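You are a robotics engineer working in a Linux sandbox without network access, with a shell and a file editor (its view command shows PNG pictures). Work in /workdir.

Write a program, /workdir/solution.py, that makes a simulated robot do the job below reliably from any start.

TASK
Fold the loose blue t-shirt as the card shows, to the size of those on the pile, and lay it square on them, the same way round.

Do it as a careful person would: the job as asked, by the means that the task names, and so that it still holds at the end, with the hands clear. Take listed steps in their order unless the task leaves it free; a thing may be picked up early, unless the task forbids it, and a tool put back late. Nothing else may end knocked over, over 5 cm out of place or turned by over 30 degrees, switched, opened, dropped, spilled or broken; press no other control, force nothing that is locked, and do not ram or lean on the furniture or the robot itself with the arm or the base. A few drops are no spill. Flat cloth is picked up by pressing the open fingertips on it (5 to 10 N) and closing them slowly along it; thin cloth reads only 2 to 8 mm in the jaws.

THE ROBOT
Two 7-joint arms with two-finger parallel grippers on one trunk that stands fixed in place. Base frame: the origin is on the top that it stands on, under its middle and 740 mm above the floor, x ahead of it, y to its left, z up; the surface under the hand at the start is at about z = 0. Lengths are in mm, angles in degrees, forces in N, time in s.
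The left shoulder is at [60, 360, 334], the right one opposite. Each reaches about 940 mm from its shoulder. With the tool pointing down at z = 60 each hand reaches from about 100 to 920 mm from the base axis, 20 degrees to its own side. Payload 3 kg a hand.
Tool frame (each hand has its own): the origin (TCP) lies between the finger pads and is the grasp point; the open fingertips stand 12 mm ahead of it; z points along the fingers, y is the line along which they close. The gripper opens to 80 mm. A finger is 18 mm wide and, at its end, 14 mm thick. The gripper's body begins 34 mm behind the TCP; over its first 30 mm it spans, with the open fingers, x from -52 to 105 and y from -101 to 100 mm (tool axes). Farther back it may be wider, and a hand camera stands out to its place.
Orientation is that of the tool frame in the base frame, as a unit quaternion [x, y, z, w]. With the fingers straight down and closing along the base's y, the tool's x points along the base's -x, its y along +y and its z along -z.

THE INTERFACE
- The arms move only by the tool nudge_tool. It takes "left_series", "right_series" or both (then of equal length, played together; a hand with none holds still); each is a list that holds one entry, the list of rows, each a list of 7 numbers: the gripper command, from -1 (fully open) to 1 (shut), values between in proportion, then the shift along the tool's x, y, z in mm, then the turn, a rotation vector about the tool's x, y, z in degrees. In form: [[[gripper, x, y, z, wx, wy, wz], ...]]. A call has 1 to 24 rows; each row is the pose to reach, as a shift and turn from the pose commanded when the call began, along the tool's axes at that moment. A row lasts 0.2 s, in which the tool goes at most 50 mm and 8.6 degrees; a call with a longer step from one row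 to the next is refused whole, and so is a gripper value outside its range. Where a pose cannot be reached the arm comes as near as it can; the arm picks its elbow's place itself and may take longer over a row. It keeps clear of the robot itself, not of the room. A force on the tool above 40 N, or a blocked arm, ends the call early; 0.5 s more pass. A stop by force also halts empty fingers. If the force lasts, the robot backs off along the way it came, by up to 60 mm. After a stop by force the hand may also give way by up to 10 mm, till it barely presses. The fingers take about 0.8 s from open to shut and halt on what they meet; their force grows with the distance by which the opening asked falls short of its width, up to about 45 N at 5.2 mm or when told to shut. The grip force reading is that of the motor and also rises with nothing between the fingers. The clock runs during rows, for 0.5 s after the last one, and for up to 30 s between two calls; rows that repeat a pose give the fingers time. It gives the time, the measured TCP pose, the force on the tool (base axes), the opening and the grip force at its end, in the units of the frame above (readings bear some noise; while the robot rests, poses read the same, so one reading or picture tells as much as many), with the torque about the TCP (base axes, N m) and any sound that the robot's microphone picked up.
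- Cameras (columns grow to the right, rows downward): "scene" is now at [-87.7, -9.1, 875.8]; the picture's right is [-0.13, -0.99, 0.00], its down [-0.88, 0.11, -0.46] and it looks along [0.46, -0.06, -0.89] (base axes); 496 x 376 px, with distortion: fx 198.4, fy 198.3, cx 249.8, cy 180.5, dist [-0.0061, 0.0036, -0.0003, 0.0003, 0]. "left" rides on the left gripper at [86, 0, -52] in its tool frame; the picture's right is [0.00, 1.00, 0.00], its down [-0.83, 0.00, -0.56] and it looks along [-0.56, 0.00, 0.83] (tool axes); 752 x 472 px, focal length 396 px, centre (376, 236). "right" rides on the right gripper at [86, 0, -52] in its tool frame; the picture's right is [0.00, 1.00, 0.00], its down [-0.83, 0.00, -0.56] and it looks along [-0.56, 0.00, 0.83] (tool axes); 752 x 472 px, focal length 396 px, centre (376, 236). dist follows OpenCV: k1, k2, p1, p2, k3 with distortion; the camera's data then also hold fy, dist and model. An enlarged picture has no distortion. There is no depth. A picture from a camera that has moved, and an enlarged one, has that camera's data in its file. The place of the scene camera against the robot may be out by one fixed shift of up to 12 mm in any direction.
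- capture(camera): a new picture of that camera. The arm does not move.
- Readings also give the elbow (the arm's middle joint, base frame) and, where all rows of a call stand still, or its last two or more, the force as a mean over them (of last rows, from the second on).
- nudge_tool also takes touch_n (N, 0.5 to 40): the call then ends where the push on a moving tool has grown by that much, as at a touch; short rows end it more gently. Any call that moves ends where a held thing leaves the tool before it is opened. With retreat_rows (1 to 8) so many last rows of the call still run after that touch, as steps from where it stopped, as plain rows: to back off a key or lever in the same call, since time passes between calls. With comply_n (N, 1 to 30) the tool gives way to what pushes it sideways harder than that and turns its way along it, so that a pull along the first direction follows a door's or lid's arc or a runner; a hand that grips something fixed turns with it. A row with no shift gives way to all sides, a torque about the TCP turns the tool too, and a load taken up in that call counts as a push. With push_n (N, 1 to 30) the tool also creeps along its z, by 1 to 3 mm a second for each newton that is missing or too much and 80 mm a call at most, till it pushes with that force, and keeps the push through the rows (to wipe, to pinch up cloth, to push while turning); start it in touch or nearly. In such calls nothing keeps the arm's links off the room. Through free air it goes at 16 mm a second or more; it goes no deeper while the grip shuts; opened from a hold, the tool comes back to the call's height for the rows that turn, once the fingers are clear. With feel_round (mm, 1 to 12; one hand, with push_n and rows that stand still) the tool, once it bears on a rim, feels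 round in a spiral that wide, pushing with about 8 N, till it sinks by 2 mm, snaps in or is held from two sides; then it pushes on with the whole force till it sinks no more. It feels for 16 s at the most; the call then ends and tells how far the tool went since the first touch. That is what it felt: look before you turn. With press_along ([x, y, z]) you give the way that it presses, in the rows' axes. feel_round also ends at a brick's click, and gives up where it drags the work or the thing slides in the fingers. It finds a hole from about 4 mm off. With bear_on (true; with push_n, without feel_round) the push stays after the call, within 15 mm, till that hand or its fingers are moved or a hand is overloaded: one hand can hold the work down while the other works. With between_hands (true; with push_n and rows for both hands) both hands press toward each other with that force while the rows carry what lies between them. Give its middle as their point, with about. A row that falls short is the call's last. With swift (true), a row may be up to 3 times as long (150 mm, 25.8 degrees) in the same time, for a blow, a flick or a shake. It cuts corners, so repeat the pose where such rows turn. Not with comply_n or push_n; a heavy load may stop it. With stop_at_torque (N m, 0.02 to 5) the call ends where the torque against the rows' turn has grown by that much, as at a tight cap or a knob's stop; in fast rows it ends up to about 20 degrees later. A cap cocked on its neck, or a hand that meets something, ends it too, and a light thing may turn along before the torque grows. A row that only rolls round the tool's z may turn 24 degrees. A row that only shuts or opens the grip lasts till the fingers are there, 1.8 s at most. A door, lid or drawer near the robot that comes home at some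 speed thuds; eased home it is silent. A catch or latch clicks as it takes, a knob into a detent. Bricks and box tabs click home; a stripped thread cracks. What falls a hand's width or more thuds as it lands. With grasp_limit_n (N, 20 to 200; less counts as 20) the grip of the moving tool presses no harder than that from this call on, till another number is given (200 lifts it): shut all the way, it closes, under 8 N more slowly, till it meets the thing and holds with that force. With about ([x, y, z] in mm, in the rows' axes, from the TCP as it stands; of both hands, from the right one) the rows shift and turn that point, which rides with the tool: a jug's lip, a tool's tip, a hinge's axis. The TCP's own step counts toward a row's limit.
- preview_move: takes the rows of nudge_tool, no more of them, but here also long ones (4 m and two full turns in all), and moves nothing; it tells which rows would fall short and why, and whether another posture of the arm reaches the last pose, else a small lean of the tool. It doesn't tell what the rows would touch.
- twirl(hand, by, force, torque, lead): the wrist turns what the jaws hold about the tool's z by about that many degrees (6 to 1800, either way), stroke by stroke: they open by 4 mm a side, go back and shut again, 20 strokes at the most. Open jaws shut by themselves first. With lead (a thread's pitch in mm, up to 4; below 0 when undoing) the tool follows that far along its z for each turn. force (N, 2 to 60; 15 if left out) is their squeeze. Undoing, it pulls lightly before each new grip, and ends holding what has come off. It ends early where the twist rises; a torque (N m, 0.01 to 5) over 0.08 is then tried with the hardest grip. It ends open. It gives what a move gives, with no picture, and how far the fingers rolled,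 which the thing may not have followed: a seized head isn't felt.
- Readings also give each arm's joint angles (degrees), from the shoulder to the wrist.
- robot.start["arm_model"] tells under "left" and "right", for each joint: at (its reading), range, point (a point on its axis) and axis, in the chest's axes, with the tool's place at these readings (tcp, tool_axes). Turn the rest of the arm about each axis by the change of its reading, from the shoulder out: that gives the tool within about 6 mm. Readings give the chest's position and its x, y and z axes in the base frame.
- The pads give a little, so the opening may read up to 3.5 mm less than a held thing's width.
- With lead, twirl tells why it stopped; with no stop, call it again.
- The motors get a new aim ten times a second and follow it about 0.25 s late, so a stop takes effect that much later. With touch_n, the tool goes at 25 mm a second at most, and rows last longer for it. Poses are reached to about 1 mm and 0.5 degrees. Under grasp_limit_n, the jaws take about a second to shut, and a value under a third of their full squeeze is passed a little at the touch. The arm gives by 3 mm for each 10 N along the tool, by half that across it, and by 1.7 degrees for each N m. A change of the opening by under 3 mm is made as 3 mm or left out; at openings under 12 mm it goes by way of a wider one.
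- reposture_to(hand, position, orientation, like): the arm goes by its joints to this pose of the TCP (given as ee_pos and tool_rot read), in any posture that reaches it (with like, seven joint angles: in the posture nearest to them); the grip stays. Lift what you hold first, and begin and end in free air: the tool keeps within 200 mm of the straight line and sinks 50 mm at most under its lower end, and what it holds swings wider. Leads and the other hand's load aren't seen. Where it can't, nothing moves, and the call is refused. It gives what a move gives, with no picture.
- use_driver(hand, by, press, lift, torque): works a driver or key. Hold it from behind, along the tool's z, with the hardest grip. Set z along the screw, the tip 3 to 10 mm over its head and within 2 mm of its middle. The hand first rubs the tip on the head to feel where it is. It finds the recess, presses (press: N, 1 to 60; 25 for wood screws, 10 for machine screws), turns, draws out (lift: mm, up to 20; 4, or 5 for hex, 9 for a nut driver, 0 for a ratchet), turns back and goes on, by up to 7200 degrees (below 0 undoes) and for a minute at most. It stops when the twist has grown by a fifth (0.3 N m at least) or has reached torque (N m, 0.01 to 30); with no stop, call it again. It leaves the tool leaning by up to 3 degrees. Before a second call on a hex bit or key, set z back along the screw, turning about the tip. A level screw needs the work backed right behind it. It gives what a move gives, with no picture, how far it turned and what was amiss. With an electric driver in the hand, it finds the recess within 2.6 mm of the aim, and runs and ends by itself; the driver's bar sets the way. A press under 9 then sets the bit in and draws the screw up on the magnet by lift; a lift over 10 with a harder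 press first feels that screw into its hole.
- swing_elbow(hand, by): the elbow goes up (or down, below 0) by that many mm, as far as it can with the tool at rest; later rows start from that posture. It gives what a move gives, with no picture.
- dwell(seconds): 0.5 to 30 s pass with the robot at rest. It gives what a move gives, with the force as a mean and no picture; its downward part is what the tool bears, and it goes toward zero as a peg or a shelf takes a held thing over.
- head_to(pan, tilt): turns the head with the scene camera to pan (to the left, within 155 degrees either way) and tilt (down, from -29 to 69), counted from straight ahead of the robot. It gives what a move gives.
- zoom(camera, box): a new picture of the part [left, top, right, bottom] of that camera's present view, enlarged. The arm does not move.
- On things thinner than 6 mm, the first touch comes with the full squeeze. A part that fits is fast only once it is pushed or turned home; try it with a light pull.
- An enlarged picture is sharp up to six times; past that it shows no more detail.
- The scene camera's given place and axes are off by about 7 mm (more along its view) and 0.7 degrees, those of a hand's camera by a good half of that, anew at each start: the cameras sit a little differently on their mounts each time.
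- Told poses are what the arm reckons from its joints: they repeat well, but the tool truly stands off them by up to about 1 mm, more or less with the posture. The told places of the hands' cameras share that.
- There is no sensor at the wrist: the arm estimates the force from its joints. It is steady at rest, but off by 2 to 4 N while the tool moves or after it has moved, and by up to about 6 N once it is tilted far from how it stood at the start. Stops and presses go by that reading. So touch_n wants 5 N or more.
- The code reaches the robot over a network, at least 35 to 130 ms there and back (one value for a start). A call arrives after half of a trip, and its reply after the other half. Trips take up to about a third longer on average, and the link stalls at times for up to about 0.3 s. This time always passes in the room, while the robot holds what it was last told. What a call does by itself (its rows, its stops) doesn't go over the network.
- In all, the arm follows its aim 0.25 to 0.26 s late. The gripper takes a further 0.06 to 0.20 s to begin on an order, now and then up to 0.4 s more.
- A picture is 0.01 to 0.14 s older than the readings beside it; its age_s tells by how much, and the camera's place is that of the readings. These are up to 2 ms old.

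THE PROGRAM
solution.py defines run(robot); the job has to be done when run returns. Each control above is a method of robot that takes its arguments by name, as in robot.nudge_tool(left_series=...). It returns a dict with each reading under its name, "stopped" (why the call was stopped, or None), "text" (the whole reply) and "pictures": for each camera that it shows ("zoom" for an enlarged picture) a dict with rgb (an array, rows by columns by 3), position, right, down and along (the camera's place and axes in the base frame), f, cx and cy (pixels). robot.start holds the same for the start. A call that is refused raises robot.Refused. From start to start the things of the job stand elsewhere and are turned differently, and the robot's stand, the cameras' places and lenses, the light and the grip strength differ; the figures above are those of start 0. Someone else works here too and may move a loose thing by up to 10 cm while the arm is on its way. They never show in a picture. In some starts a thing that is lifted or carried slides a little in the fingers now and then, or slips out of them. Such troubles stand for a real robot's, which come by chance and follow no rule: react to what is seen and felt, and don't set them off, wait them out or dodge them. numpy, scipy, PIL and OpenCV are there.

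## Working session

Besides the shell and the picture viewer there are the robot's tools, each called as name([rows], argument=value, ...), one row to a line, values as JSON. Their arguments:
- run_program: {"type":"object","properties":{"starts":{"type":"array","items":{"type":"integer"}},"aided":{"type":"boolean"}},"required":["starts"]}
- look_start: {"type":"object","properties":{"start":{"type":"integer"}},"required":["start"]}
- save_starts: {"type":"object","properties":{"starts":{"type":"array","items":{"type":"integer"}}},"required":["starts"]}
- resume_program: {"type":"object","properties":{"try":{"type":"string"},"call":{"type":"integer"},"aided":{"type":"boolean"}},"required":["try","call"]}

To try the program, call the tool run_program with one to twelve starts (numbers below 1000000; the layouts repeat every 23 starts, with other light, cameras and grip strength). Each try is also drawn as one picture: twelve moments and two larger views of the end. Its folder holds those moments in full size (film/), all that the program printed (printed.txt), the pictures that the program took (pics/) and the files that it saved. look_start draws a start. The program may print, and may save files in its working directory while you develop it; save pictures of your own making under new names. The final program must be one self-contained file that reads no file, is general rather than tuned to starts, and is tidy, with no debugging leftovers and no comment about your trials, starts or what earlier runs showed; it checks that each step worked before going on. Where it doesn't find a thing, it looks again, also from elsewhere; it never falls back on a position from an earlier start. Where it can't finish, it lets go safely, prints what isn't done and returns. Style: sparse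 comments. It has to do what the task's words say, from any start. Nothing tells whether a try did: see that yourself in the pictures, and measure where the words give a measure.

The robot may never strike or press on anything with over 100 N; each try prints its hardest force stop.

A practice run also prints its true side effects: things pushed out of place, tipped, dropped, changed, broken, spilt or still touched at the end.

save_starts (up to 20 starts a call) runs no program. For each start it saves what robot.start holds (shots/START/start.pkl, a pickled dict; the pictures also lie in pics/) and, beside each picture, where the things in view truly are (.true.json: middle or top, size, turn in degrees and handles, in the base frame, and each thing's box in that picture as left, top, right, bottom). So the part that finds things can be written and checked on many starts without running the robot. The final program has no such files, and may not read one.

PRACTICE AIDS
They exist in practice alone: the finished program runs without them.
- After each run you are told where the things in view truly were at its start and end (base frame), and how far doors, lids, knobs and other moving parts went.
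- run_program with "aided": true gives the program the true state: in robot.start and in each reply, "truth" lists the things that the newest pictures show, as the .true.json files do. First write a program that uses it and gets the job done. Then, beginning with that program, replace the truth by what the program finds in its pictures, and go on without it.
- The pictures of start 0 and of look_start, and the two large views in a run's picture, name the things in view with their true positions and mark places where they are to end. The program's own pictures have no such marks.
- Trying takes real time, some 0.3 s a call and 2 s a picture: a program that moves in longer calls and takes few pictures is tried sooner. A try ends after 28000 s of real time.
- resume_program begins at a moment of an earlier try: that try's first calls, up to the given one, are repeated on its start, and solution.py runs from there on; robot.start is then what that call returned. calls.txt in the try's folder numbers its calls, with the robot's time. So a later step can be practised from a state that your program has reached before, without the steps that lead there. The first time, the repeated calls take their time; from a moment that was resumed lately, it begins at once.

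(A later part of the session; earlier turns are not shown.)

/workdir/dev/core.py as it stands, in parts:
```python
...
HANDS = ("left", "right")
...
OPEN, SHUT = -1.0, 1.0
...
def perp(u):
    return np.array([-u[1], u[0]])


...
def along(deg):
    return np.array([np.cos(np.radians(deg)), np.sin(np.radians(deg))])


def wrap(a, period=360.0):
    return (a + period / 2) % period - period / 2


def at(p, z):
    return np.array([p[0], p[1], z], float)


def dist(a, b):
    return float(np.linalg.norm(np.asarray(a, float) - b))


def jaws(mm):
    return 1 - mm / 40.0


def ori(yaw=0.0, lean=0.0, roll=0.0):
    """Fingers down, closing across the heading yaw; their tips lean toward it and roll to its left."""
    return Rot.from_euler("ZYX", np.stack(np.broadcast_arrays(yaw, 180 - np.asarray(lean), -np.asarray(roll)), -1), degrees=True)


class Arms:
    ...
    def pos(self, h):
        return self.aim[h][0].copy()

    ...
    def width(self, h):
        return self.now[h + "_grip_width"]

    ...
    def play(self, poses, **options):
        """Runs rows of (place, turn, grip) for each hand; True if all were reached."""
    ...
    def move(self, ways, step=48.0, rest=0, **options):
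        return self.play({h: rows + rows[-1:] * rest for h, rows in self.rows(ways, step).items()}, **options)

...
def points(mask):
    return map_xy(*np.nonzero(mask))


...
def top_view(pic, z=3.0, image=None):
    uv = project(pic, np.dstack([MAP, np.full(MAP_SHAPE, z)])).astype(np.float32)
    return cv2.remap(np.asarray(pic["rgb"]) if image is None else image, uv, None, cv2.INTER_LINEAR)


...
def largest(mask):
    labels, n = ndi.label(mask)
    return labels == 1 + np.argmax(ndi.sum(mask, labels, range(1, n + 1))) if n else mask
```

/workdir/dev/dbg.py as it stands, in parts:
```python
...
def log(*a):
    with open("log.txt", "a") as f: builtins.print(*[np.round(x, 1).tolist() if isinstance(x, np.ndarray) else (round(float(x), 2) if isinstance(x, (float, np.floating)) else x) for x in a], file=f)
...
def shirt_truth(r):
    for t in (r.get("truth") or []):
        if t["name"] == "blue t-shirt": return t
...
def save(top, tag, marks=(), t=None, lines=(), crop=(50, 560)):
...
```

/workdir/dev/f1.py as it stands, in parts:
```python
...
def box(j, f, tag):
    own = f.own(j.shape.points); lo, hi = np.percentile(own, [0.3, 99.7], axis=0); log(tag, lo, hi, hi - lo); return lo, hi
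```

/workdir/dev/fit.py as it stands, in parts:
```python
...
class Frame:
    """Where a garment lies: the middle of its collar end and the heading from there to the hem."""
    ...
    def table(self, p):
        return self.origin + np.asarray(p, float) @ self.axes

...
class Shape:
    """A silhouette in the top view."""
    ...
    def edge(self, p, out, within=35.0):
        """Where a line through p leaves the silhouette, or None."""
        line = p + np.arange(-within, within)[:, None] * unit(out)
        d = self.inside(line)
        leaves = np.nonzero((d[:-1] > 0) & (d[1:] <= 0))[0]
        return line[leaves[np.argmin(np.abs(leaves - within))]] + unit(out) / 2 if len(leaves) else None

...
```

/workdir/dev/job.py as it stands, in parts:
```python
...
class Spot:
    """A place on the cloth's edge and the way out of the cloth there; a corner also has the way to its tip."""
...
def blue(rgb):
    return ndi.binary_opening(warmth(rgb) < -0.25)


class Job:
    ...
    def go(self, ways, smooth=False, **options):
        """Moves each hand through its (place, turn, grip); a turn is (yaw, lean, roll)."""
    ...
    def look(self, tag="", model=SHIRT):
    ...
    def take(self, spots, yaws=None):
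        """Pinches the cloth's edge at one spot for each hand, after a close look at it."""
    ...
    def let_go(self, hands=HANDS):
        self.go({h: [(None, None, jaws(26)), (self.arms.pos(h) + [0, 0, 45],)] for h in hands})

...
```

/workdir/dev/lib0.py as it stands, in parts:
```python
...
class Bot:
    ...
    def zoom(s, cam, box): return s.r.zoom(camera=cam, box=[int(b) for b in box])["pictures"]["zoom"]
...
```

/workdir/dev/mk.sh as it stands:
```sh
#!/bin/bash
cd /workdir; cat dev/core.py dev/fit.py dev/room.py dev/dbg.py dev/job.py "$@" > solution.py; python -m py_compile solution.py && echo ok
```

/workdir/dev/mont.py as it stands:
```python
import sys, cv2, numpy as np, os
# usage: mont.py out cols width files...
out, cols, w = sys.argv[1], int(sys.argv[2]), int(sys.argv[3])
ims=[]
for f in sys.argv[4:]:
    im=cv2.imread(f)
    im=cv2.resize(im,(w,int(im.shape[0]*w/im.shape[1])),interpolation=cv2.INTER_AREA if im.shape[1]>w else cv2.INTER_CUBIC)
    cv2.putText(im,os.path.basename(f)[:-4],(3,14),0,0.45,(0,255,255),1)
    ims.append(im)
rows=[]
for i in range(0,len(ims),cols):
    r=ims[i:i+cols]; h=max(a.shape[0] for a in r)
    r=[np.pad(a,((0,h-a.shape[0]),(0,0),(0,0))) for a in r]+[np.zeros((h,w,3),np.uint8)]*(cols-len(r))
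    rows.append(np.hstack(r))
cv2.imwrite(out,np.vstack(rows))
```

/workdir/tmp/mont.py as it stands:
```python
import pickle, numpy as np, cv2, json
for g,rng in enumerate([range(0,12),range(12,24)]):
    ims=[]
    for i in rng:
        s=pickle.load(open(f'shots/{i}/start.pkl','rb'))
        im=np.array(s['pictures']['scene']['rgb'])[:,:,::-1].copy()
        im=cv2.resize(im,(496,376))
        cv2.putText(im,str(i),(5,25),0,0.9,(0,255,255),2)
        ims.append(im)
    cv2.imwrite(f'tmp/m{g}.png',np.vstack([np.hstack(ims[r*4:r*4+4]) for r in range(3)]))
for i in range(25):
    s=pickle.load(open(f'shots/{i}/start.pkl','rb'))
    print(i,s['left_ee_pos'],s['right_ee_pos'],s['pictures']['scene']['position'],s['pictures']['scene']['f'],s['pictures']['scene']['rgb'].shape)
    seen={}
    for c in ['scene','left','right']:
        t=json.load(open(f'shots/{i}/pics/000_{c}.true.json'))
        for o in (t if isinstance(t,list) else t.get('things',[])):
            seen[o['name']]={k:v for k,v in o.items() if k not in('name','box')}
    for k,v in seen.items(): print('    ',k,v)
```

View /workdir/tmp/m.png

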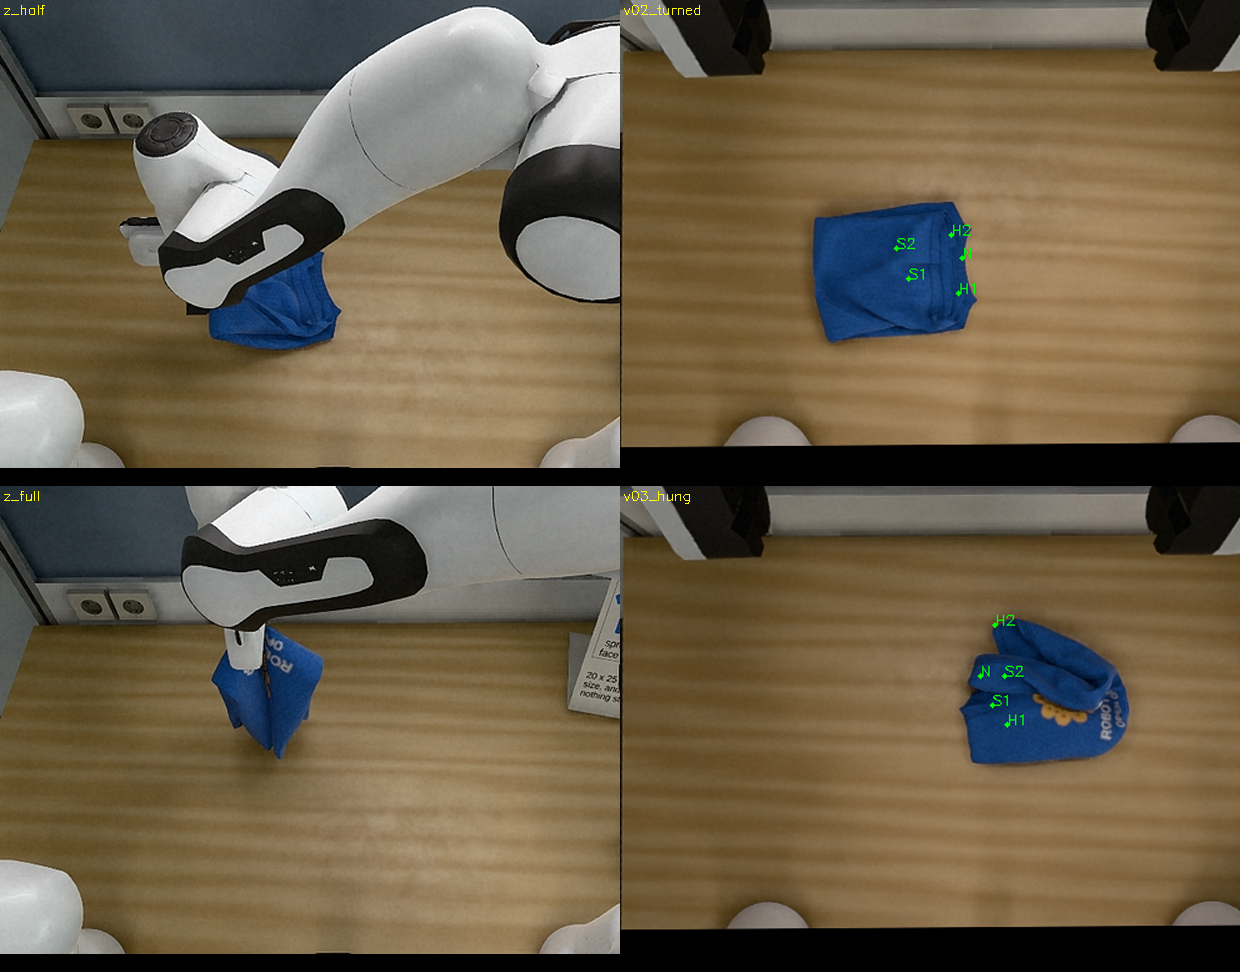

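```bash
cd /workdir
cat > dev/e19.py <<'E'
def peek(j, tag, box=(150, 90, 330, 260)):
    r = j.robot.zoom(camera="scene", box=list(box)); cv2.imwrite(f"z_{tag}.png", r["pictures"]["zoom"]["rgb"][:, :, ::-1])
def pile_look(j, c, e, tag, z=80):
    j.go({"right": [(at(j.arms.pos("right"), 300),), (at(c + [110, 0], 450), (0, -15, 0), OPEN)]}); j.robot.dwell(seconds=0.5)
    r = j.robot.capture(camera="right"); n = perp(e)
    save(top_view(r["pictures"]["right"], z), tag, t=shirt_truth(r), crop=(500, 780), lines=[np.array([c + a * 122 * e + b * 107 * n for a, b in ((1, 1), (1, -1), (-1, -1), (-1, 1))])])
def run(robot):
    j = Job(robot); a = j.arms; j.turns["left"] = (0, -27, 0); LEAN = -24
    s = Spot((445, -17), (-1, 0), inset=14, opening=48, thick=10)
    j.go({"left": ([500, 480, 500], (0, 0, 0))})
    turn = j.room.turn; j.room.turn = lambda *x, **k: ((90, LEAN, 0), 0)
    j.take({"right": s}, {"right": {89: 0}}); j.room.turn = turn
    p = a.pos("right")[:2]; H = 140; R = 130
    way = [(at(p + [20, 0], 60), (90, LEAN, 0)), (at(p + [30, 0], H),)]
    c = p + [10, R]
    for t in range(0, 91, 15): way.append((at(c + R * along(-90 - t), H), (90 - t, LEAN, 0)))
    e = c + [-R, 0]
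    way.append((at(e + [0, 170], H),))
    j.go({"right": way}, step=30)
    j.go({"right": [(at(e + [0, 100], 160),), (at(e + [0, -40], 160),)]}, step=30); peek(j, "flip1")
    j.go({"right": [(at(e + [0, -200], 160),)]}, step=30); peek(j, "flip2")
    j.go({"right": [(at(e + [0, -330], 150),)]}, step=30); peek(j, "flip3", (220, 110, 400, 280))
    c = np.array([181, -579.]); hd = 19; e = along(hd); n = perp(e); top = 62
    way = [([340, -330, 160], (0, LEAN, 0))]
    for t, z in zip(range(20, 91, 14), (165, 170, 175, 180, 180, 175)):
        way.append((at(c + 20 * e + 110 * n + 120 * along(hd - t), z), (hd - t, LEAN, 0)))
    way += [(at(c - 30 * e, top + 95),), (at(c - 104 * e, top + 24),)]
    j.go({"right": way[:4]}, step=25); robot.capture(camera="right")
    j.go({"right": way[4:7]}, step=25); robot.capture(camera="right")
    j.go({"right": way[7:]}, step=25)
    j.let_go(["right"]); pile_look(j, c, e, "pile")
E
dev/mk.sh dev/f1.py dev/e19.py
```

```text
ok
```

resume_program(try="022_start1", call=98, aided=true)

```text
start 1: the program ran to its end; ended at 260 s after 21 calls; force stops 0; side effects: none; picture: runs/024_start1/film.png
truly, at the start (base frame, mm): blue t-shirt middle [180.0, -105.0, 26.0], its own corners (two of the hem, then the upper outer ends) [[121.0, -112.0, 6.0], [159.0, -74.0, 2.0], [181.0, -140.0, 1.0], [219.0, 36.0, 7.0]], the middle of its top edge [229.0, -79.0, 2.0], 20% lying open; folding card middle [557.0, -654.0, 133.0], turned -104.0 degrees; folded blue t-shirt middle [181.0, -579.0, 52.0], turned -71.0 degrees
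truly, at the end (base frame, mm): blue t-shirt middle [182.0, -557.0, 76.0], its own corners (two of the hem, then the upper outer ends) [[231.0, -443.0, 54.0], [301.0, -551.0, 64.0], [210.0, -511.0, 78.0], [223.0, -569.0, 67.0]], the middle of its top edge [288.0, -491.0, 49.0], 26% lying open; folded blue t-shirt middle [181.0, -579.0, 52.0], turned -71.0 degrees; folded blue t-shirt middle [192.0, -576.0, 31.0], turned -70.0 degrees
```

```bash
cd /workdir; R=runs/024_start1; cat $R/log.txt; python dev/mont.py tmp/m.png 3 520 $R/z_*.png $(ls $R/pics/*right.png | tail -3)
```

```text
  take right [459.0, -17.0] [90, -24, 0] 0
  fine right [5.5, 0.0]
  pinch 233.9 {'right': ([465.2, -17.3, 20.4], 4.6, 3.5)}
   truth [[231, -443, 54], [301, -551, 64], [210, -511, 78], [223, -569, 67], [288, -491, 49]] open 0.26 top 123.0
```

View /workdir/tmp/m.png

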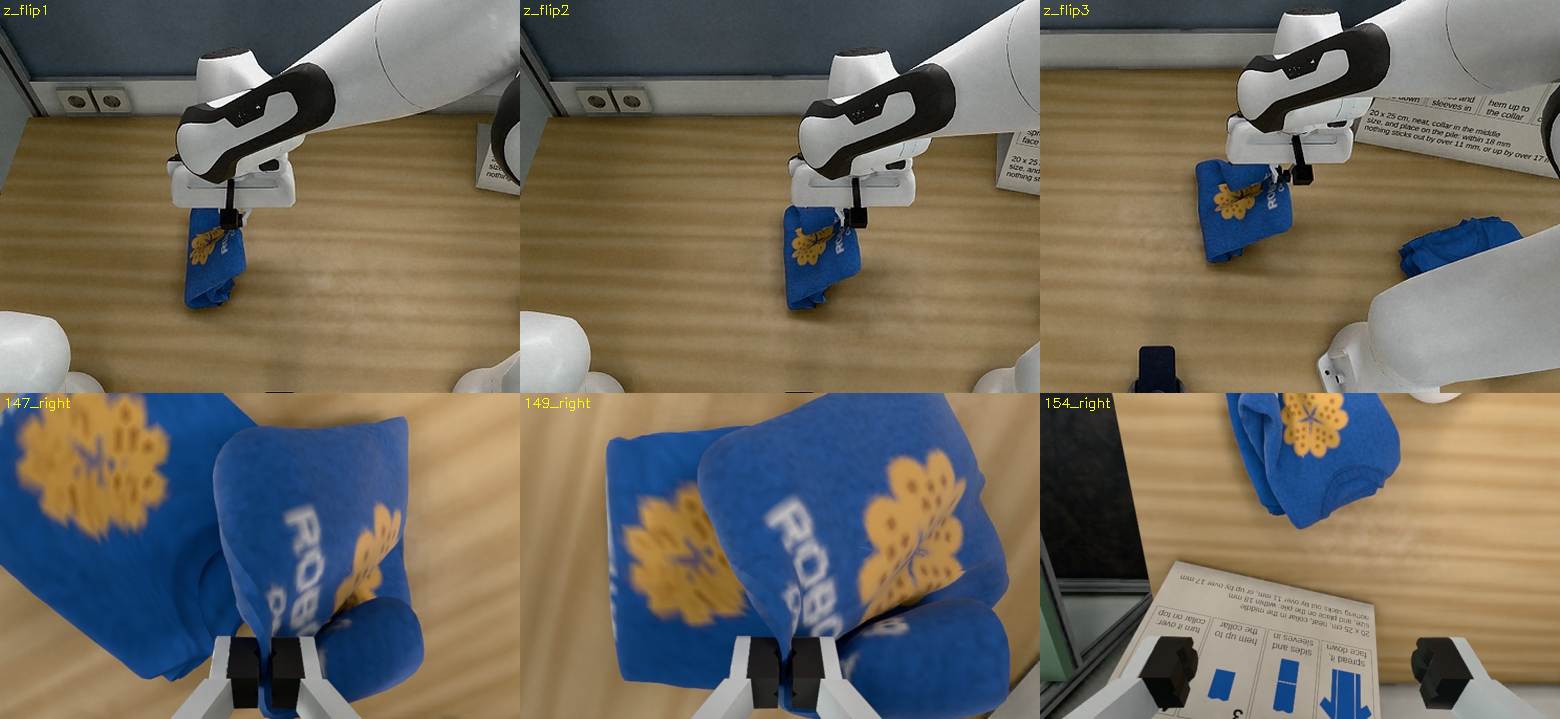

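```bash
cd /workdir
cat >> dev/f1.py <<'E'
def peek(j, tag, box=(150, 90, 330, 260)):
    r = j.robot.zoom(camera="scene", box=list(box)); cv2.imwrite(f"z_{tag}.png", r["pictures"]["zoom"]["rgb"][:, :, ::-1])
def pile_look(j, c, e, tag, z=80):
    j.go({"right": [(at(j.arms.pos("right"), 300),), (at(c + [20, 0], 450), (0, -27, 0), OPEN)]}); j.robot.dwell(seconds=0.5)
    r = j.robot.capture(camera="right"); n = perp(e)
    save(top_view(r["pictures"]["right"], z), tag, t=shirt_truth(r), crop=(500, 780), lines=[np.array([c + a * 122 * e + b * 107 * n for a, b in ((1, 1), (1, -1), (-1, -1), (-1, 1))])])
def pair(c, z, span, down=0.0):
    e = perp(along(down)) * span / 2
    return {"left": at(np.add(c, e), z), "right": at(np.subtract(c, e), z)}
def flip(j, f):
    a = j.arms; lo, hi = box(j, f, "package"); mid = (lo[0] + hi[0]) / 2; sp = {}
    for h in HANDS:
        sg = np.sign(f.side[1]) * (1 if h == "left" else -1)
        sp[h] = Spot(j.shape.edge(f.table([mid + sg * 76, hi[1]]), f.down), f.down, inset=10, opening=44, thick=12)
    hd = wrap(f.heading + 180); off = {"left": -90, "right": 90}
    j.take(sp, {h: {hd + off[h]: 0} for h in HANDS})
    span = dist(a.pos("left"), a.pos("right")) + 2; c = (a.pos("left") + a.pos("right"))[:2] / 2; D = hi[1] - lo[1] - 10
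    def carry(steps, **k): j.carry([pair(c, z, span, d) for c, z, d in steps], [{h: d + off[h] for h in HANDS} for c, z, d in steps], smooth=True, **k)
    carry([(c - f.down * 30, 90, hd), (c - f.down * 90, D + 10, hd), (c - f.down * 60, D + 45, hd), ((380, 40), D + 45, -45), ((330, 70), D + 45, -90)])
    peek(j, "hang")
    carry([((330, 70), D + 12, -90), ((330, 20), D - 15, -90), ((330, 70 - D + 70), 95, -90), ((330, 70 - D - 25), 26, -90)], step=35)
    j.let_go()
E
cat > dev/e20.py <<'E'
def run(robot):
    j = Job(robot); a = j.arms; j.turns["left"] = (0, -27, 0); j.look("a", None)
    flip(j, Frame((675.3, -18.5), 178.73)); j.look("flipped", None); box(j, Frame((330, 50), -90), "package")
E
dev/mk.sh dev/f1.py dev/e20.py
```

```text
ok
```

resume_program(try="022_start1", call=98, aided=true)

```text
start 1: the program crashed; ended at 243 s after 11 calls; force stops 0; side effects: crew shirt is still touched; picture: runs/025_start1/film.png
truly, at the start (base frame, mm): blue t-shirt middle [180.0, -105.0, 26.0], its own corners (two of the hem, then the upper outer ends) [[121.0, -112.0, 6.0], [159.0, -74.0, 2.0], [181.0, -140.0, 1.0], [219.0, 36.0, 7.0]], the middle of its top edge [229.0, -79.0, 2.0], 20% lying open; folding card middle [557.0, -654.0, 133.0], turned -104.0 degrees; folded blue t-shirt middle [181.0, -579.0, 52.0], turned -71.0 degrees
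truly, at the end (base frame, mm): blue t-shirt middle [338.0, -74.0, 13.0], its own corners (two of the hem, then the upper outer ends) [[249.0, 10.0, 3.0], [475.0, 4.0, 11.0], [346.0, 2.0, 1.0], [347.0, -43.0, 6.0]], the middle of its top edge [327.0, 57.0, 2.0], 31% lying open; folded blue t-shirt middle [185.0, -570.0, 10.0], turned -73.0 degrees; folded blue t-shirt middle [192.0, -576.0, 31.0], turned -70.0 degrees; folded blue t-shirt middle [181.0, -579.0, 52.0], turned -71.0 degrees
Traceback (most recent call last):
  File "solution.py", line 523, in run
    flip(j, Frame((675.3, -18.5), 178.73)); j.look("flipped", None); box(j, Frame((330, 50), -90), "package")
    ~~~~^^^^^^^^^^^^^^^^^^^^^^^^^^^^^^^^^^
  File "solution.py", line 519, in flip
    carry([((330, 70), D + 12, -90), ((330, 20), D - 15, -90), ((330, 70 - D + 70), 95, -90), ((330, 70 - D - 25), 26, -90)], step=35)
    ~~~~~^^^^^^^^^^^^^^^^^^^^^^^^^^^^^^^^^^^^^^^^^^^^^^^^^^^^^^^^^^^^^^^^^^^^^^^^^^^^^^^^^^^^^^^^^^^^^^^^^^^^^^^^^^^^^^^^^^^^^^^^^^^^^
  File "solution.py", line 516, in carry
    def carry(steps, **k): j.carry([pair(c, z, span, d) for c, z, d in steps], [{h: d + off[h] for h in HANDS} for c, z, d in steps], smooth=True, **k)
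                           ~~~~~~~^^^^^^^^^^^^^^^^^^^^^^^^^^^^^^^^^^^^^^^^^^^^^^^^^^^^^^^^^^^^^^^^^^^^^^^^^^^^^^^^^^^^^^^^^^^^^^^^^^^^^^^^^^^^^^^^^^^^^
  File "solution.py", line 469, in carry
    self.go(ways, **options)
    ~~~~~~~^^^^^^^^^^^^^^^^^
  File "solution.py", line 404, in go
    raise Trouble("a move fell short")
<run_path>.Trouble: a move fell short
```

```bash
cd /workdir; R=runs/025_start1; cat $R/log.txt; tail -2 $R/calls.txt; python dev/mont.py tmp/m.png 2 760 $R/z_*.png $(ls $R/pics/*left.png | tail -1)
```

```text
   truth [[682, -57, 6], [671, 26, 8], [592, -39, 15], [580, 13, 19], [682, -14, 2]] open 0.28 top 42.0
package [-102.9, -1.8] [109.8, 234.5] [212.7, 236.3]
  take left [451.0, 59.1] [-91.3, 0.0, 0.0] 56.0
  take right [452.6, -93.0] [88.7, 0.0, 0.0] 56.0
  fine left [4.5, -0.1]
  fine right [6.5, -0.1]
  pinch 230.6 {'left': ([455.8, 56.0, 21.6], 3.4, 8.0), 'right': ([462.2, -94.5, 22.8], 6.1, 8.9)}
242.8 STOP stopped in row 16 (left hand): the arm was blocked (arm near the other arm); the commanded pose is now the measured one
242.8 SHORT left [406.3, -167.1, 39.5] aim [407.1, -181.3, 26.0] [-1.3, 77.8, 70.5, 101.5, -81.1, 68.9, -83.1] 
242.8 SHORT right [252.6, -165.1, 38.0] aim [252.9, -181.3, 26.0] [36.0, 7.9, 10.5, 167.6, 33.4, 17.2, 13.4] 
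108 238.2 s zoom
109 242.8 s nudge_tool
```

View /workdir/tmp/m.png

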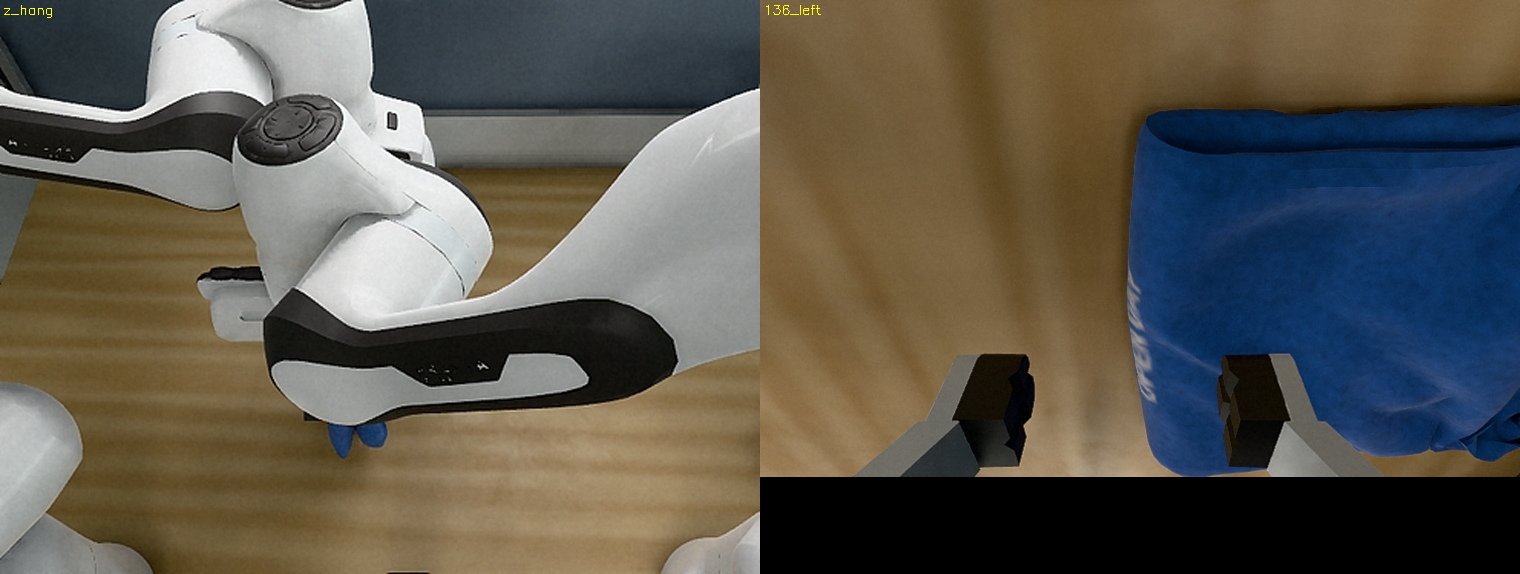

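View /workdir/runs/025_start1/film.png

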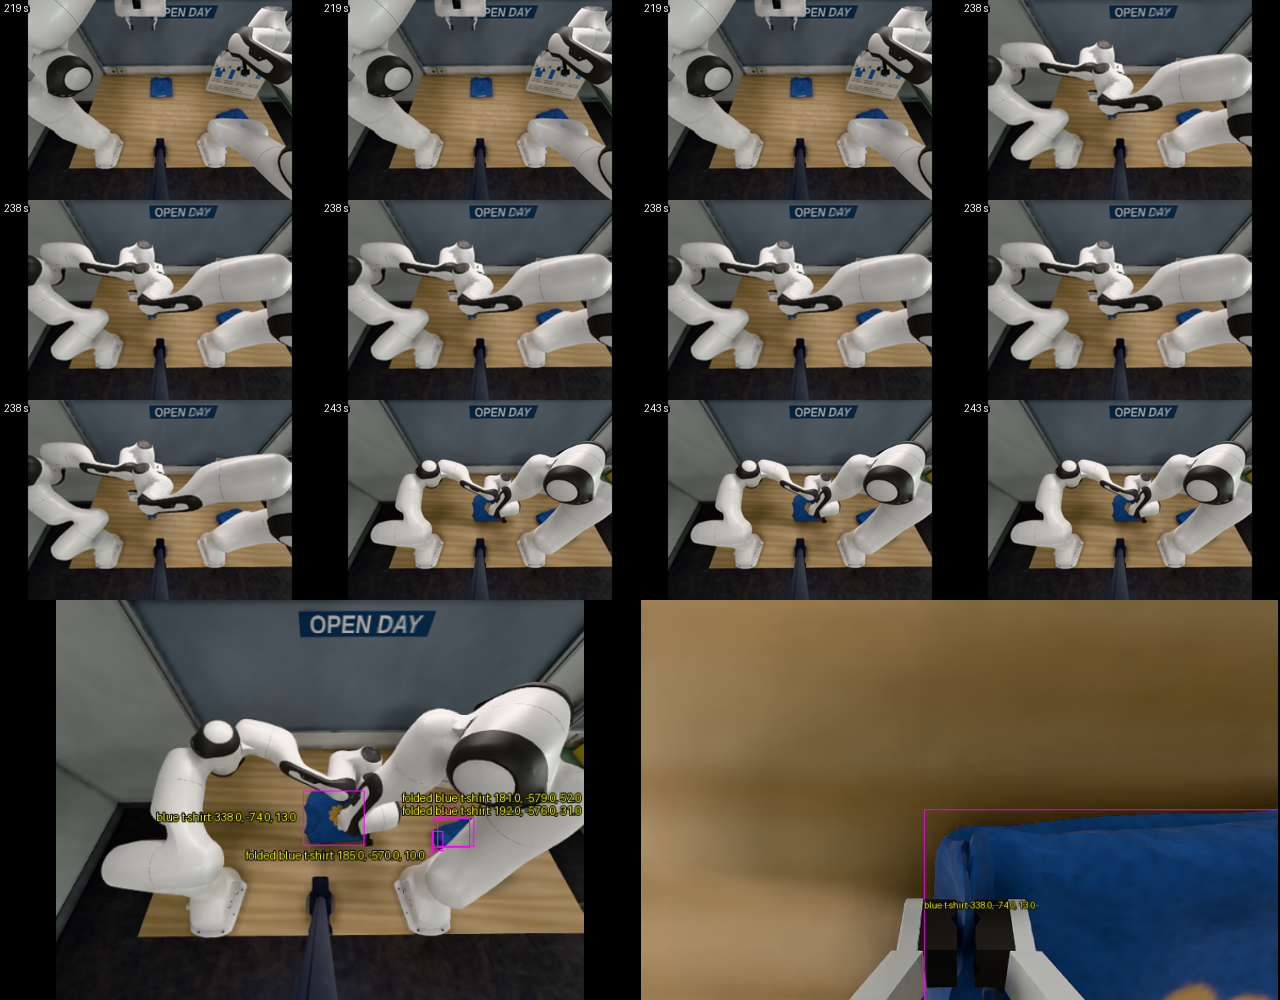

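```bash
cd /workdir
grep -B1 -A1 dwell runs/022_start1/calls.txt | tr '\n' ';'
cat > dev/f2.py <<'E'
def hem_fold(j, f, L, short):
    a = j.arms; sp = {}
    for h in HANDS:
        sg = np.sign(f.side[1]) * (1 if h == "left" else -1)
        sp[h] = Spot(j.shape.edge(f.table([sg * 82, L]), f.down), f.down, inset=12, opening=38, thick=6)
    hd = wrap(f.heading + 180); off = {"left": -90, "right": 90}
    j.take(sp, {h: {hd + off[h]: 0} for h in HANDS})
    span = dist(a.pos("left"), a.pos("right")) + 4; c = (a.pos("left") + a.pos("right"))[:2] / 2; up = -f.down
    def carry(steps, **k): j.carry([pair(c + up * s, z, span, hd) for s, z in steps], [{h: hd + off[h] for h in HANDS}] * len(steps), **k)
    drag = max(0, f.origin[0] - (j.room.wall - 125)); log("drag", drag)
    half = L / 2
    carry([(20, 50), (-15, 40 + drag * 1.35), (half - drag - 10, 200)], step=30)
    tips = []
    for h in HANDS:
        r = j.robot.capture(camera=h); top = top_view(r["pictures"][h]); sh = Shape(largest(blue(top)))
        save(top, "apex" + h, t=shirt_truth(r))
        near = sh.points[np.abs((sh.points - c) @ f.side) < 90]; tips.append(np.percentile((near - c) @ up, 99.9))
    log("collar at", tips, "expected", L - 12 - drag)
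    end = np.mean(tips) - short
    carry([((half - drag - 10 + end) / 2, 116), (end, 32)], step=30)
    j.let_go()
    return Frame(c + up * np.mean(tips), f.heading)
def flip(j, f):
    a = j.arms; lo, hi = box(j, f, "package"); mid = (lo[0] + hi[0]) / 2; sp = {}
    for h in HANDS:
        sg = np.sign(f.side[1]) * (1 if h == "left" else -1)
        sp[h] = Spot(j.shape.edge(f.table([mid + sg * 82, lo[1] + 10]), -f.down), -f.down, inset=16, opening=52, thick=10)
    hd = wrap(f.heading + 180); off = {"left": -90, "right": 90}
    j.take(sp, {h: {hd + off[h]: 0} for h in HANDS})
    span = dist(a.pos("left"), a.pos("right")) + 2; c = (a.pos("left") + a.pos("right"))[:2] / 2; D = hi[1] - lo[1] - 20
    def carry(steps, **k): j.carry([pair(c, z, span, d) for c, z, d in steps], [{h: d + off[h] for h in HANDS} for c, z, d in steps], smooth=True, **k)
    carry([(c + f.down * 30, 90, hd), (c + f.down * 130, D + 10, hd), (c + f.down * 160, D + 45, hd)])
    peek(j, "hang")
    carry([((380, -60), D + 45, -45), ((380, -110), D + 45, -90)])
    carry([((380, -110), D + 12, -90), ((380, -60), D - 15, -90), ((380, -110 + D - 70), 95, -90), ((380, -110 + D + 25), 28, -90)], step=35)
    j.let_go()
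E
cat > dev/e21.py <<'E'
def run(robot):
    j = Job(robot); a = j.arms; j.turns["left"] = (0, -27, 0); j.look("a", None)
    f = hem_fold(j, Frame((675.3, -18.5), 178.73), 478, 50); j.look("hem", None)
    flip(j, f); j.look("flipped", None); box(j, Frame((380, 140), -90), "package")
    j.go({"left": ([300, 30, 300], (0, -20, 0))}); robot.capture(camera="left")
E
dev/mk.sh dev/f1.py dev/f2.py dev/e21.py
```

```text
66 159.1 s nudge_tool;67 160.2 s dwell;68 160.3 s capture;--;76 182.6 s nudge_tool;77 183.6 s dwell;78 183.7 s capture;--;86 199.0 s nudge_tool;87 200.1 s dwell;88 200.2 s capture;--;96 218.1 s nudge_tool;97 219.2 s dwell;98 219.3 s capture;ok
```

resume_program(try="022_start1", call=88, aided=true)

```text
start 1: the program crashed; ended at 231 s after 21 calls; force stops 0; side effects: crew shirt is still touched; picture: runs/026_start1/film.png
truly, at the start (base frame, mm): blue t-shirt middle [180.0, -105.0, 26.0], its own corners (two of the hem, then the upper outer ends) [[121.0, -112.0, 6.0], [159.0, -74.0, 2.0], [181.0, -140.0, 1.0], [219.0, 36.0, 7.0]], the middle of its top edge [229.0, -79.0, 2.0], 20% lying open; folding card middle [557.0, -654.0, 133.0], turned -104.0 degrees; folded blue t-shirt middle [181.0, -579.0, 52.0], turned -71.0 degrees
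truly, at the end (base frame, mm): blue t-shirt middle [536.0, -21.0, 11.0], its own corners (two of the hem, then the upper outer ends) [[643.0, -51.0, 11.0], [638.0, 35.0, 4.0], [575.0, -46.0, 13.0], [559.0, 3.0, 22.0]], the middle of its top edge [663.0, -30.0, 4.0], 28% lying open
Traceback (most recent call last):
  File "solution.py", line 560, in run
    flip(j, f); j.look("flipped", None); box(j, Frame((380, 140), -90), "package")
    ~~~~^^^^^^
  File "solution.py", line 549, in flip
    j.take(sp, {h: {hd + off[h]: 0} for h in HANDS})
    ~~~~~~^^^^^^^^^^^^^^^^^^^^^^^^^^^^^^^^^^^^^^^^^^
  File "solution.py", line 452, in take
    self.holding(spots)
    ~~~~~~~~~~~~^^^^^^^
  File "solution.py", line 456, in holding
    raise Trouble("the cloth is not in the fingers")
<run_path>.Trouble: the cloth is not in the fingers
```

```bash
cd /workdir; R=runs/026_start1; cat $R/log.txt; tail -2 $R/calls.txt; python dev/mont.py tmp/m.png 3 510 $R/v0[2-5]*.png $R/z_*.png $(ls $R/pics/*left.png | tail -1)
```

```text
   truth [[207, -58, 17], [220, 40, 19], [591, -38, 16], [572, 0, 28], [683, -16, 2]] open 0.54 top 29.0
  take left [207.7, 73.9] [-91.3, -6.0, 0.0] 32.48
  take right [207.1, -90.1] [88.7, -6.0, 0.0] 18.08
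  fine left [11.5, -0.3]
  fine right [12.5, -0.3]
  pinch 210.8 {'left': ([219.3, 72.7, 17.7], 3.0, 4.3), 'right': ([218.8, -89.6, 17.6], 3.0, 6.8)}
drag 58.3
   truth [[387, -53, 210], [403, 37, 198], [544, -46, 16], [524, -8, 28], [636, -23, 2]] open 0.33 top 210.0
   truth [[386, -53, 210], [403, 37, 198], [544, -46, 16], [524, -8, 28], [636, -23, 2]] open 0.33 top 210.0
collar at [np.float64(425.35236467552045), np.float64(421.5522901356917)] expected 407.7
   truth [[622, -47, 5], [612, 38, 9], [554, -46, 14], [535, 4, 22], [644, -22, 2]] open 0.29 top 37.0
package [-93.8, 3.5] [120.6, 252.1] [214.4, 248.6]
  take left [618.3, 51.4] [-91.3, 0.0, 0.0] 19.74
  take right [611.6, -112.5] [88.7, 0.0, 0.0] 26.38
  fine left [19.5, -0.4]
  fine right [5.5, -0.1]
  pinch 230.7 {'left': ([637.0, 49.5, 20.2], 0.0, 6.7), 'right': ([616.5, -110.0, 20.5], 4.2, 5.2)}
108 228.3 s nudge_tool
109 230.7 s nudge_tool
[ WARN:0@0.028] global loadsave.cpp:275 findDecoder imread_('runs/026_start1/z_*.png'): can't open/read file: check file path/integrity
Traceback (most recent call last):
  File "/workdir/dev/mont.py", line 7, in <module>
    im=cv2.resize(im,(w,int(im.shape[0]*w/im.shape[1])),interpolation=cv2.INTER_AREA if im.shape[1]>w else cv2.INTER_CUBIC)
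                            ^^^^^^^^
AttributeError: 'NoneType' object has no attribute 'shape'
```

View /workdir/tmp/m.png

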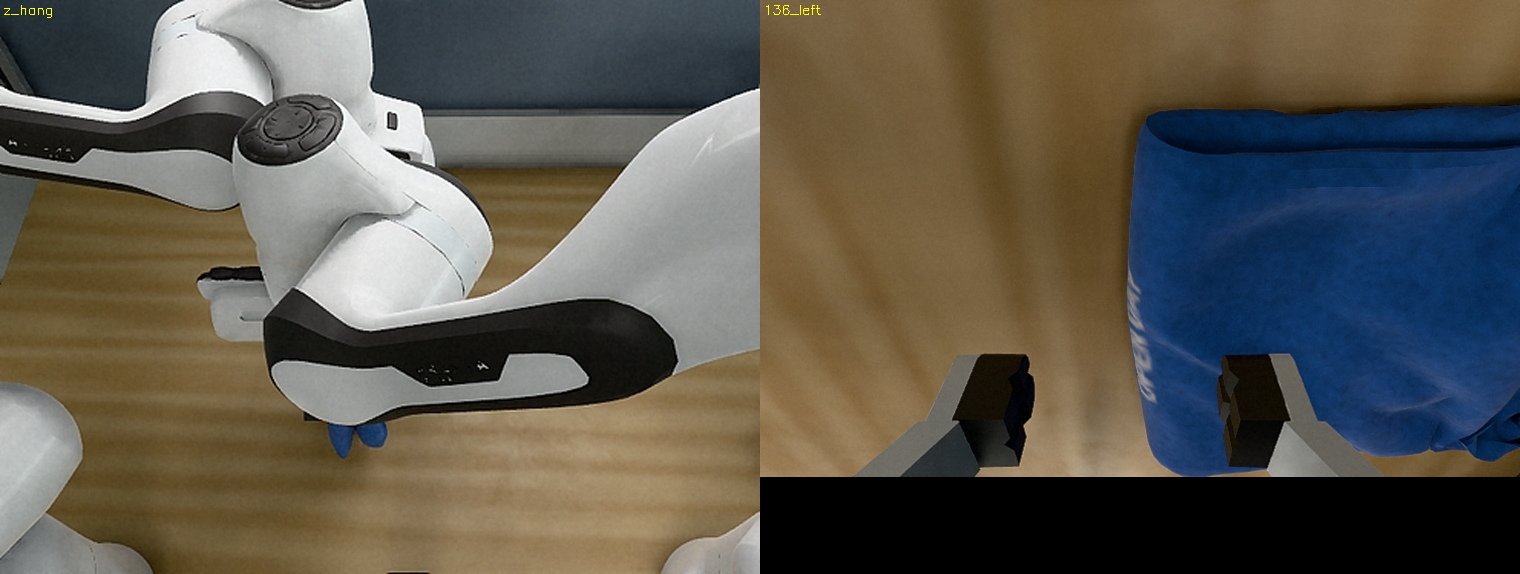

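```bash
cd /workdir; R=runs/026_start1; python dev/mont.py tmp/m.png 2 700 $R/v02*.png $R/v04*.png $(ls $R/pics/*left.png | tail -1) $(ls $R/pics/*right.png | tail -1); grep -B1 -A1 dwell $R/calls.txt | tail -3
```

```text
102 221.9 s nudge_tool
103 223.0 s dwell
104 223.1 s capture
```

View /workdir/tmp/m.png

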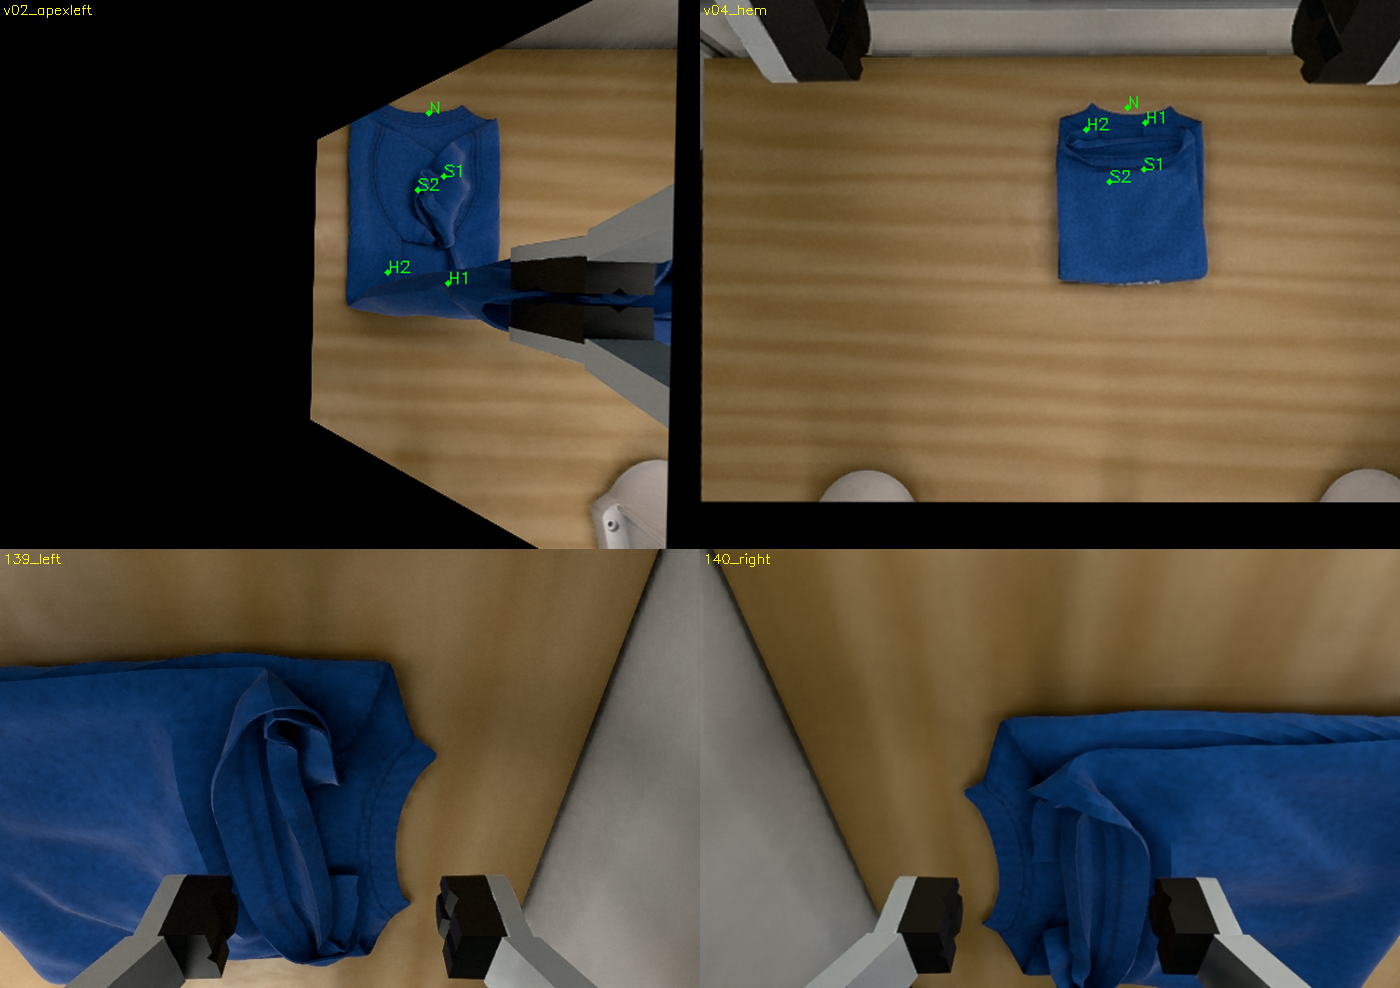

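```bash
cd /workdir; R=runs/026_start1; ls $R/pics/*.png | tr '\n' ' '; python dev/mont.py tmp/m.png 2 752 $(ls $R/pics/*left.png | sed -n 2,3p) $(ls $R/pics/*right.png | sed -n 1,2p)
```

```text
runs/026_start1/pics/119_left.png runs/026_start1/pics/122_left.png runs/026_start1/pics/124_left.png runs/026_start1/pics/125_right.png runs/026_start1/pics/130_left.png runs/026_start1/pics/131_right.png runs/026_start1/pics/137_left.png runs/026_start1/pics/139_left.png runs/026_start1/pics/140_right.png 
```

View /workdir/tmp/m.png

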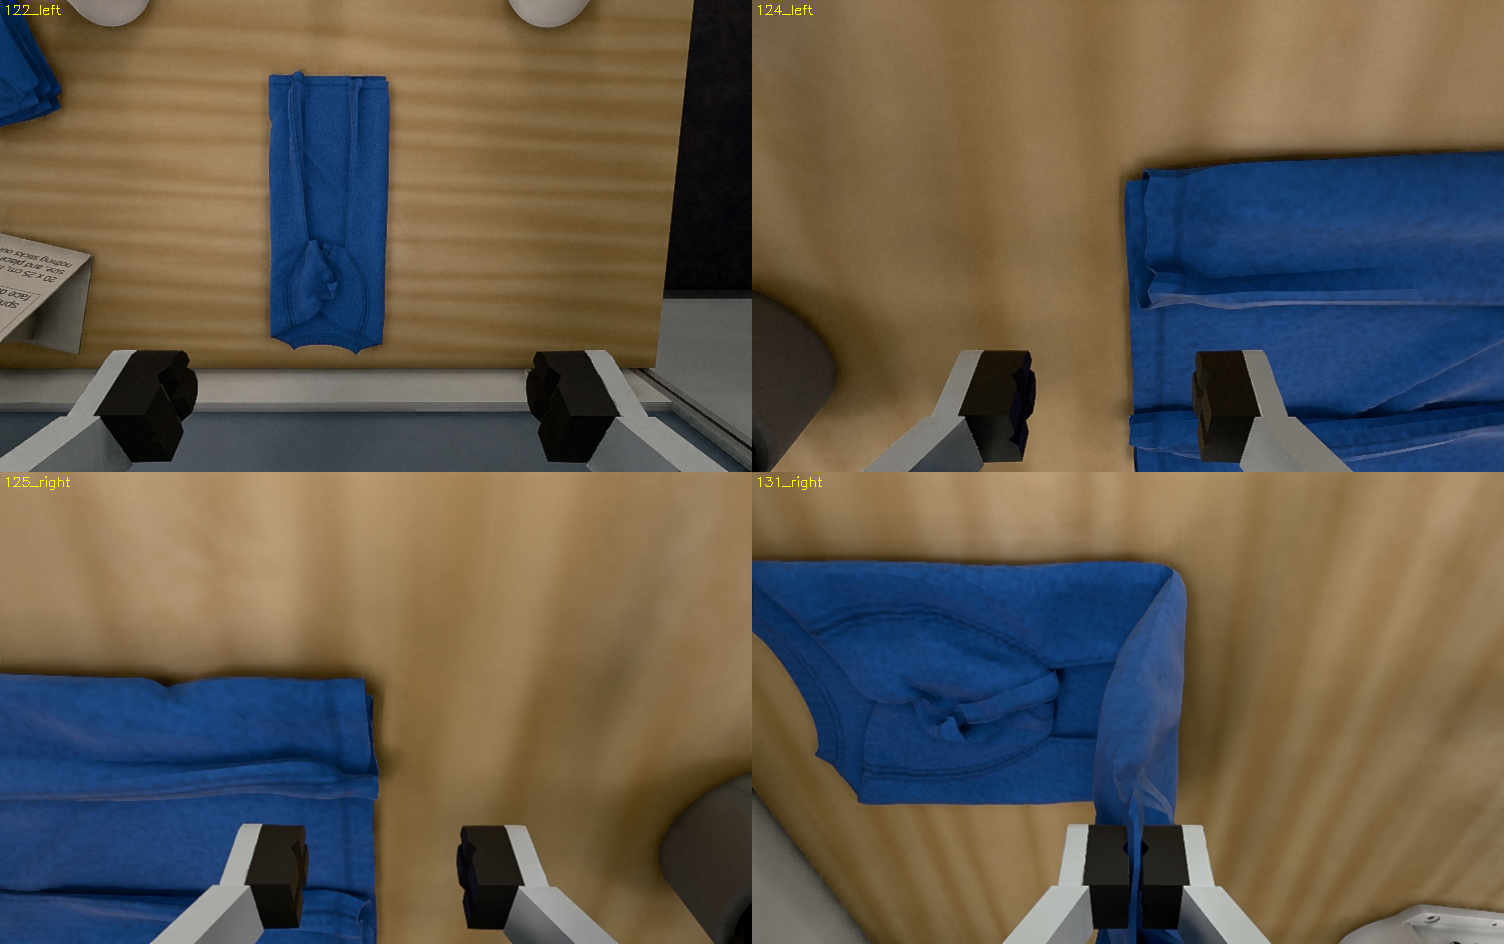

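```bash
cd /workdir; cat > dev/e22.py <<'E'
def trial(j, V, tag, v):
    a = j.arms; out = np.array([-1.0, 0.0]); yaw = {"left": -91, "right": 89}; P = {"left": np.array([208, -16 + v]), "right": np.array([208, -16 - v])}
    j.go({h: [(at(P[h] + [12, 0], 100), (yaw[h], -6, 0), jaws(V[h][1]))] for h in HANDS})
    rows = {}
    for h in HANDS:
        inset, w, thick, k = V[h]
        p = Shape(blue(top_view(j.robot.capture(camera=h)["pictures"][h], 4))).edge(P[h], out)
        roll = np.degrees(np.arctan2(thick - 2.4, w + 14)) * np.sign(along(yaw[h] - 90) @ out)
        low = 12 * np.cos(np.radians(6)) + 9 * np.sin(np.radians(6)); q = ori(yaw[h], -6, -roll); tilt = abs(np.sin(np.radians(roll)))
        def row(z, mm): return (at(p - out * (inset + k * (w - mm) / 2), low + (mm / 2 + 7) * tilt + z), q, jaws(mm))
        rows[h] = [row(12, w), row(4, w), row(0, w), row(0, w)] + [row(0, mm) for mm in np.linspace(w, 0, 6)[1:]] + [row(0, 0)] * 2
    a.move({h: (r[0][0] + [0, 0, 12], r[0][1]) for h, r in rows.items()})
    a.play(rows)
    log(tag, {h: (V[h], a.now[h + "_ee_pos"], a.width(h), a.now[h + "_wrist_force"][2]) for h in HANDS})
    p = {h: a.pos(h) for h in HANDS}
    a.move({h: (p[h] + [20, 0, 55],) for h in HANDS}, step=25)
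    for h in HANDS: cv2.imwrite(f"t_{tag}{h}.png", j.robot.capture(camera=h)["pictures"][h]["rgb"][100:, 176:576, ::-1])
    a.move({h: [(p[h] + [-6, 0, 8],), (None, None, jaws(26)), (p[h] + [-34, 0, 8],), (p[h] + [-34, 0, 60],)] for h in HANDS}, step=25)
def run(robot):
    j = Job(robot); j.turns["left"] = (0, -27, 0)
    j.go({"left": ([300, 100, 300], (-91, -6, 0)), "right": ([300, -140, 300], (89, -6, 0))})
    trial(j, {"left": (12, 38, 6, 0), "right": (8, 40, 6, 1)}, "A", 82)
    trial(j, {"left": (12, 40, 10, 0.5), "right": (18, 48, 6, 0)}, "B", 82)
    trial(j, {"left": (4, 36, 8, 1), "right": (12, 38, 12, 0)}, "C", 82)
E
dev/mk.sh dev/f1.py dev/f2.py dev/e22.py
```

```text
ok
```

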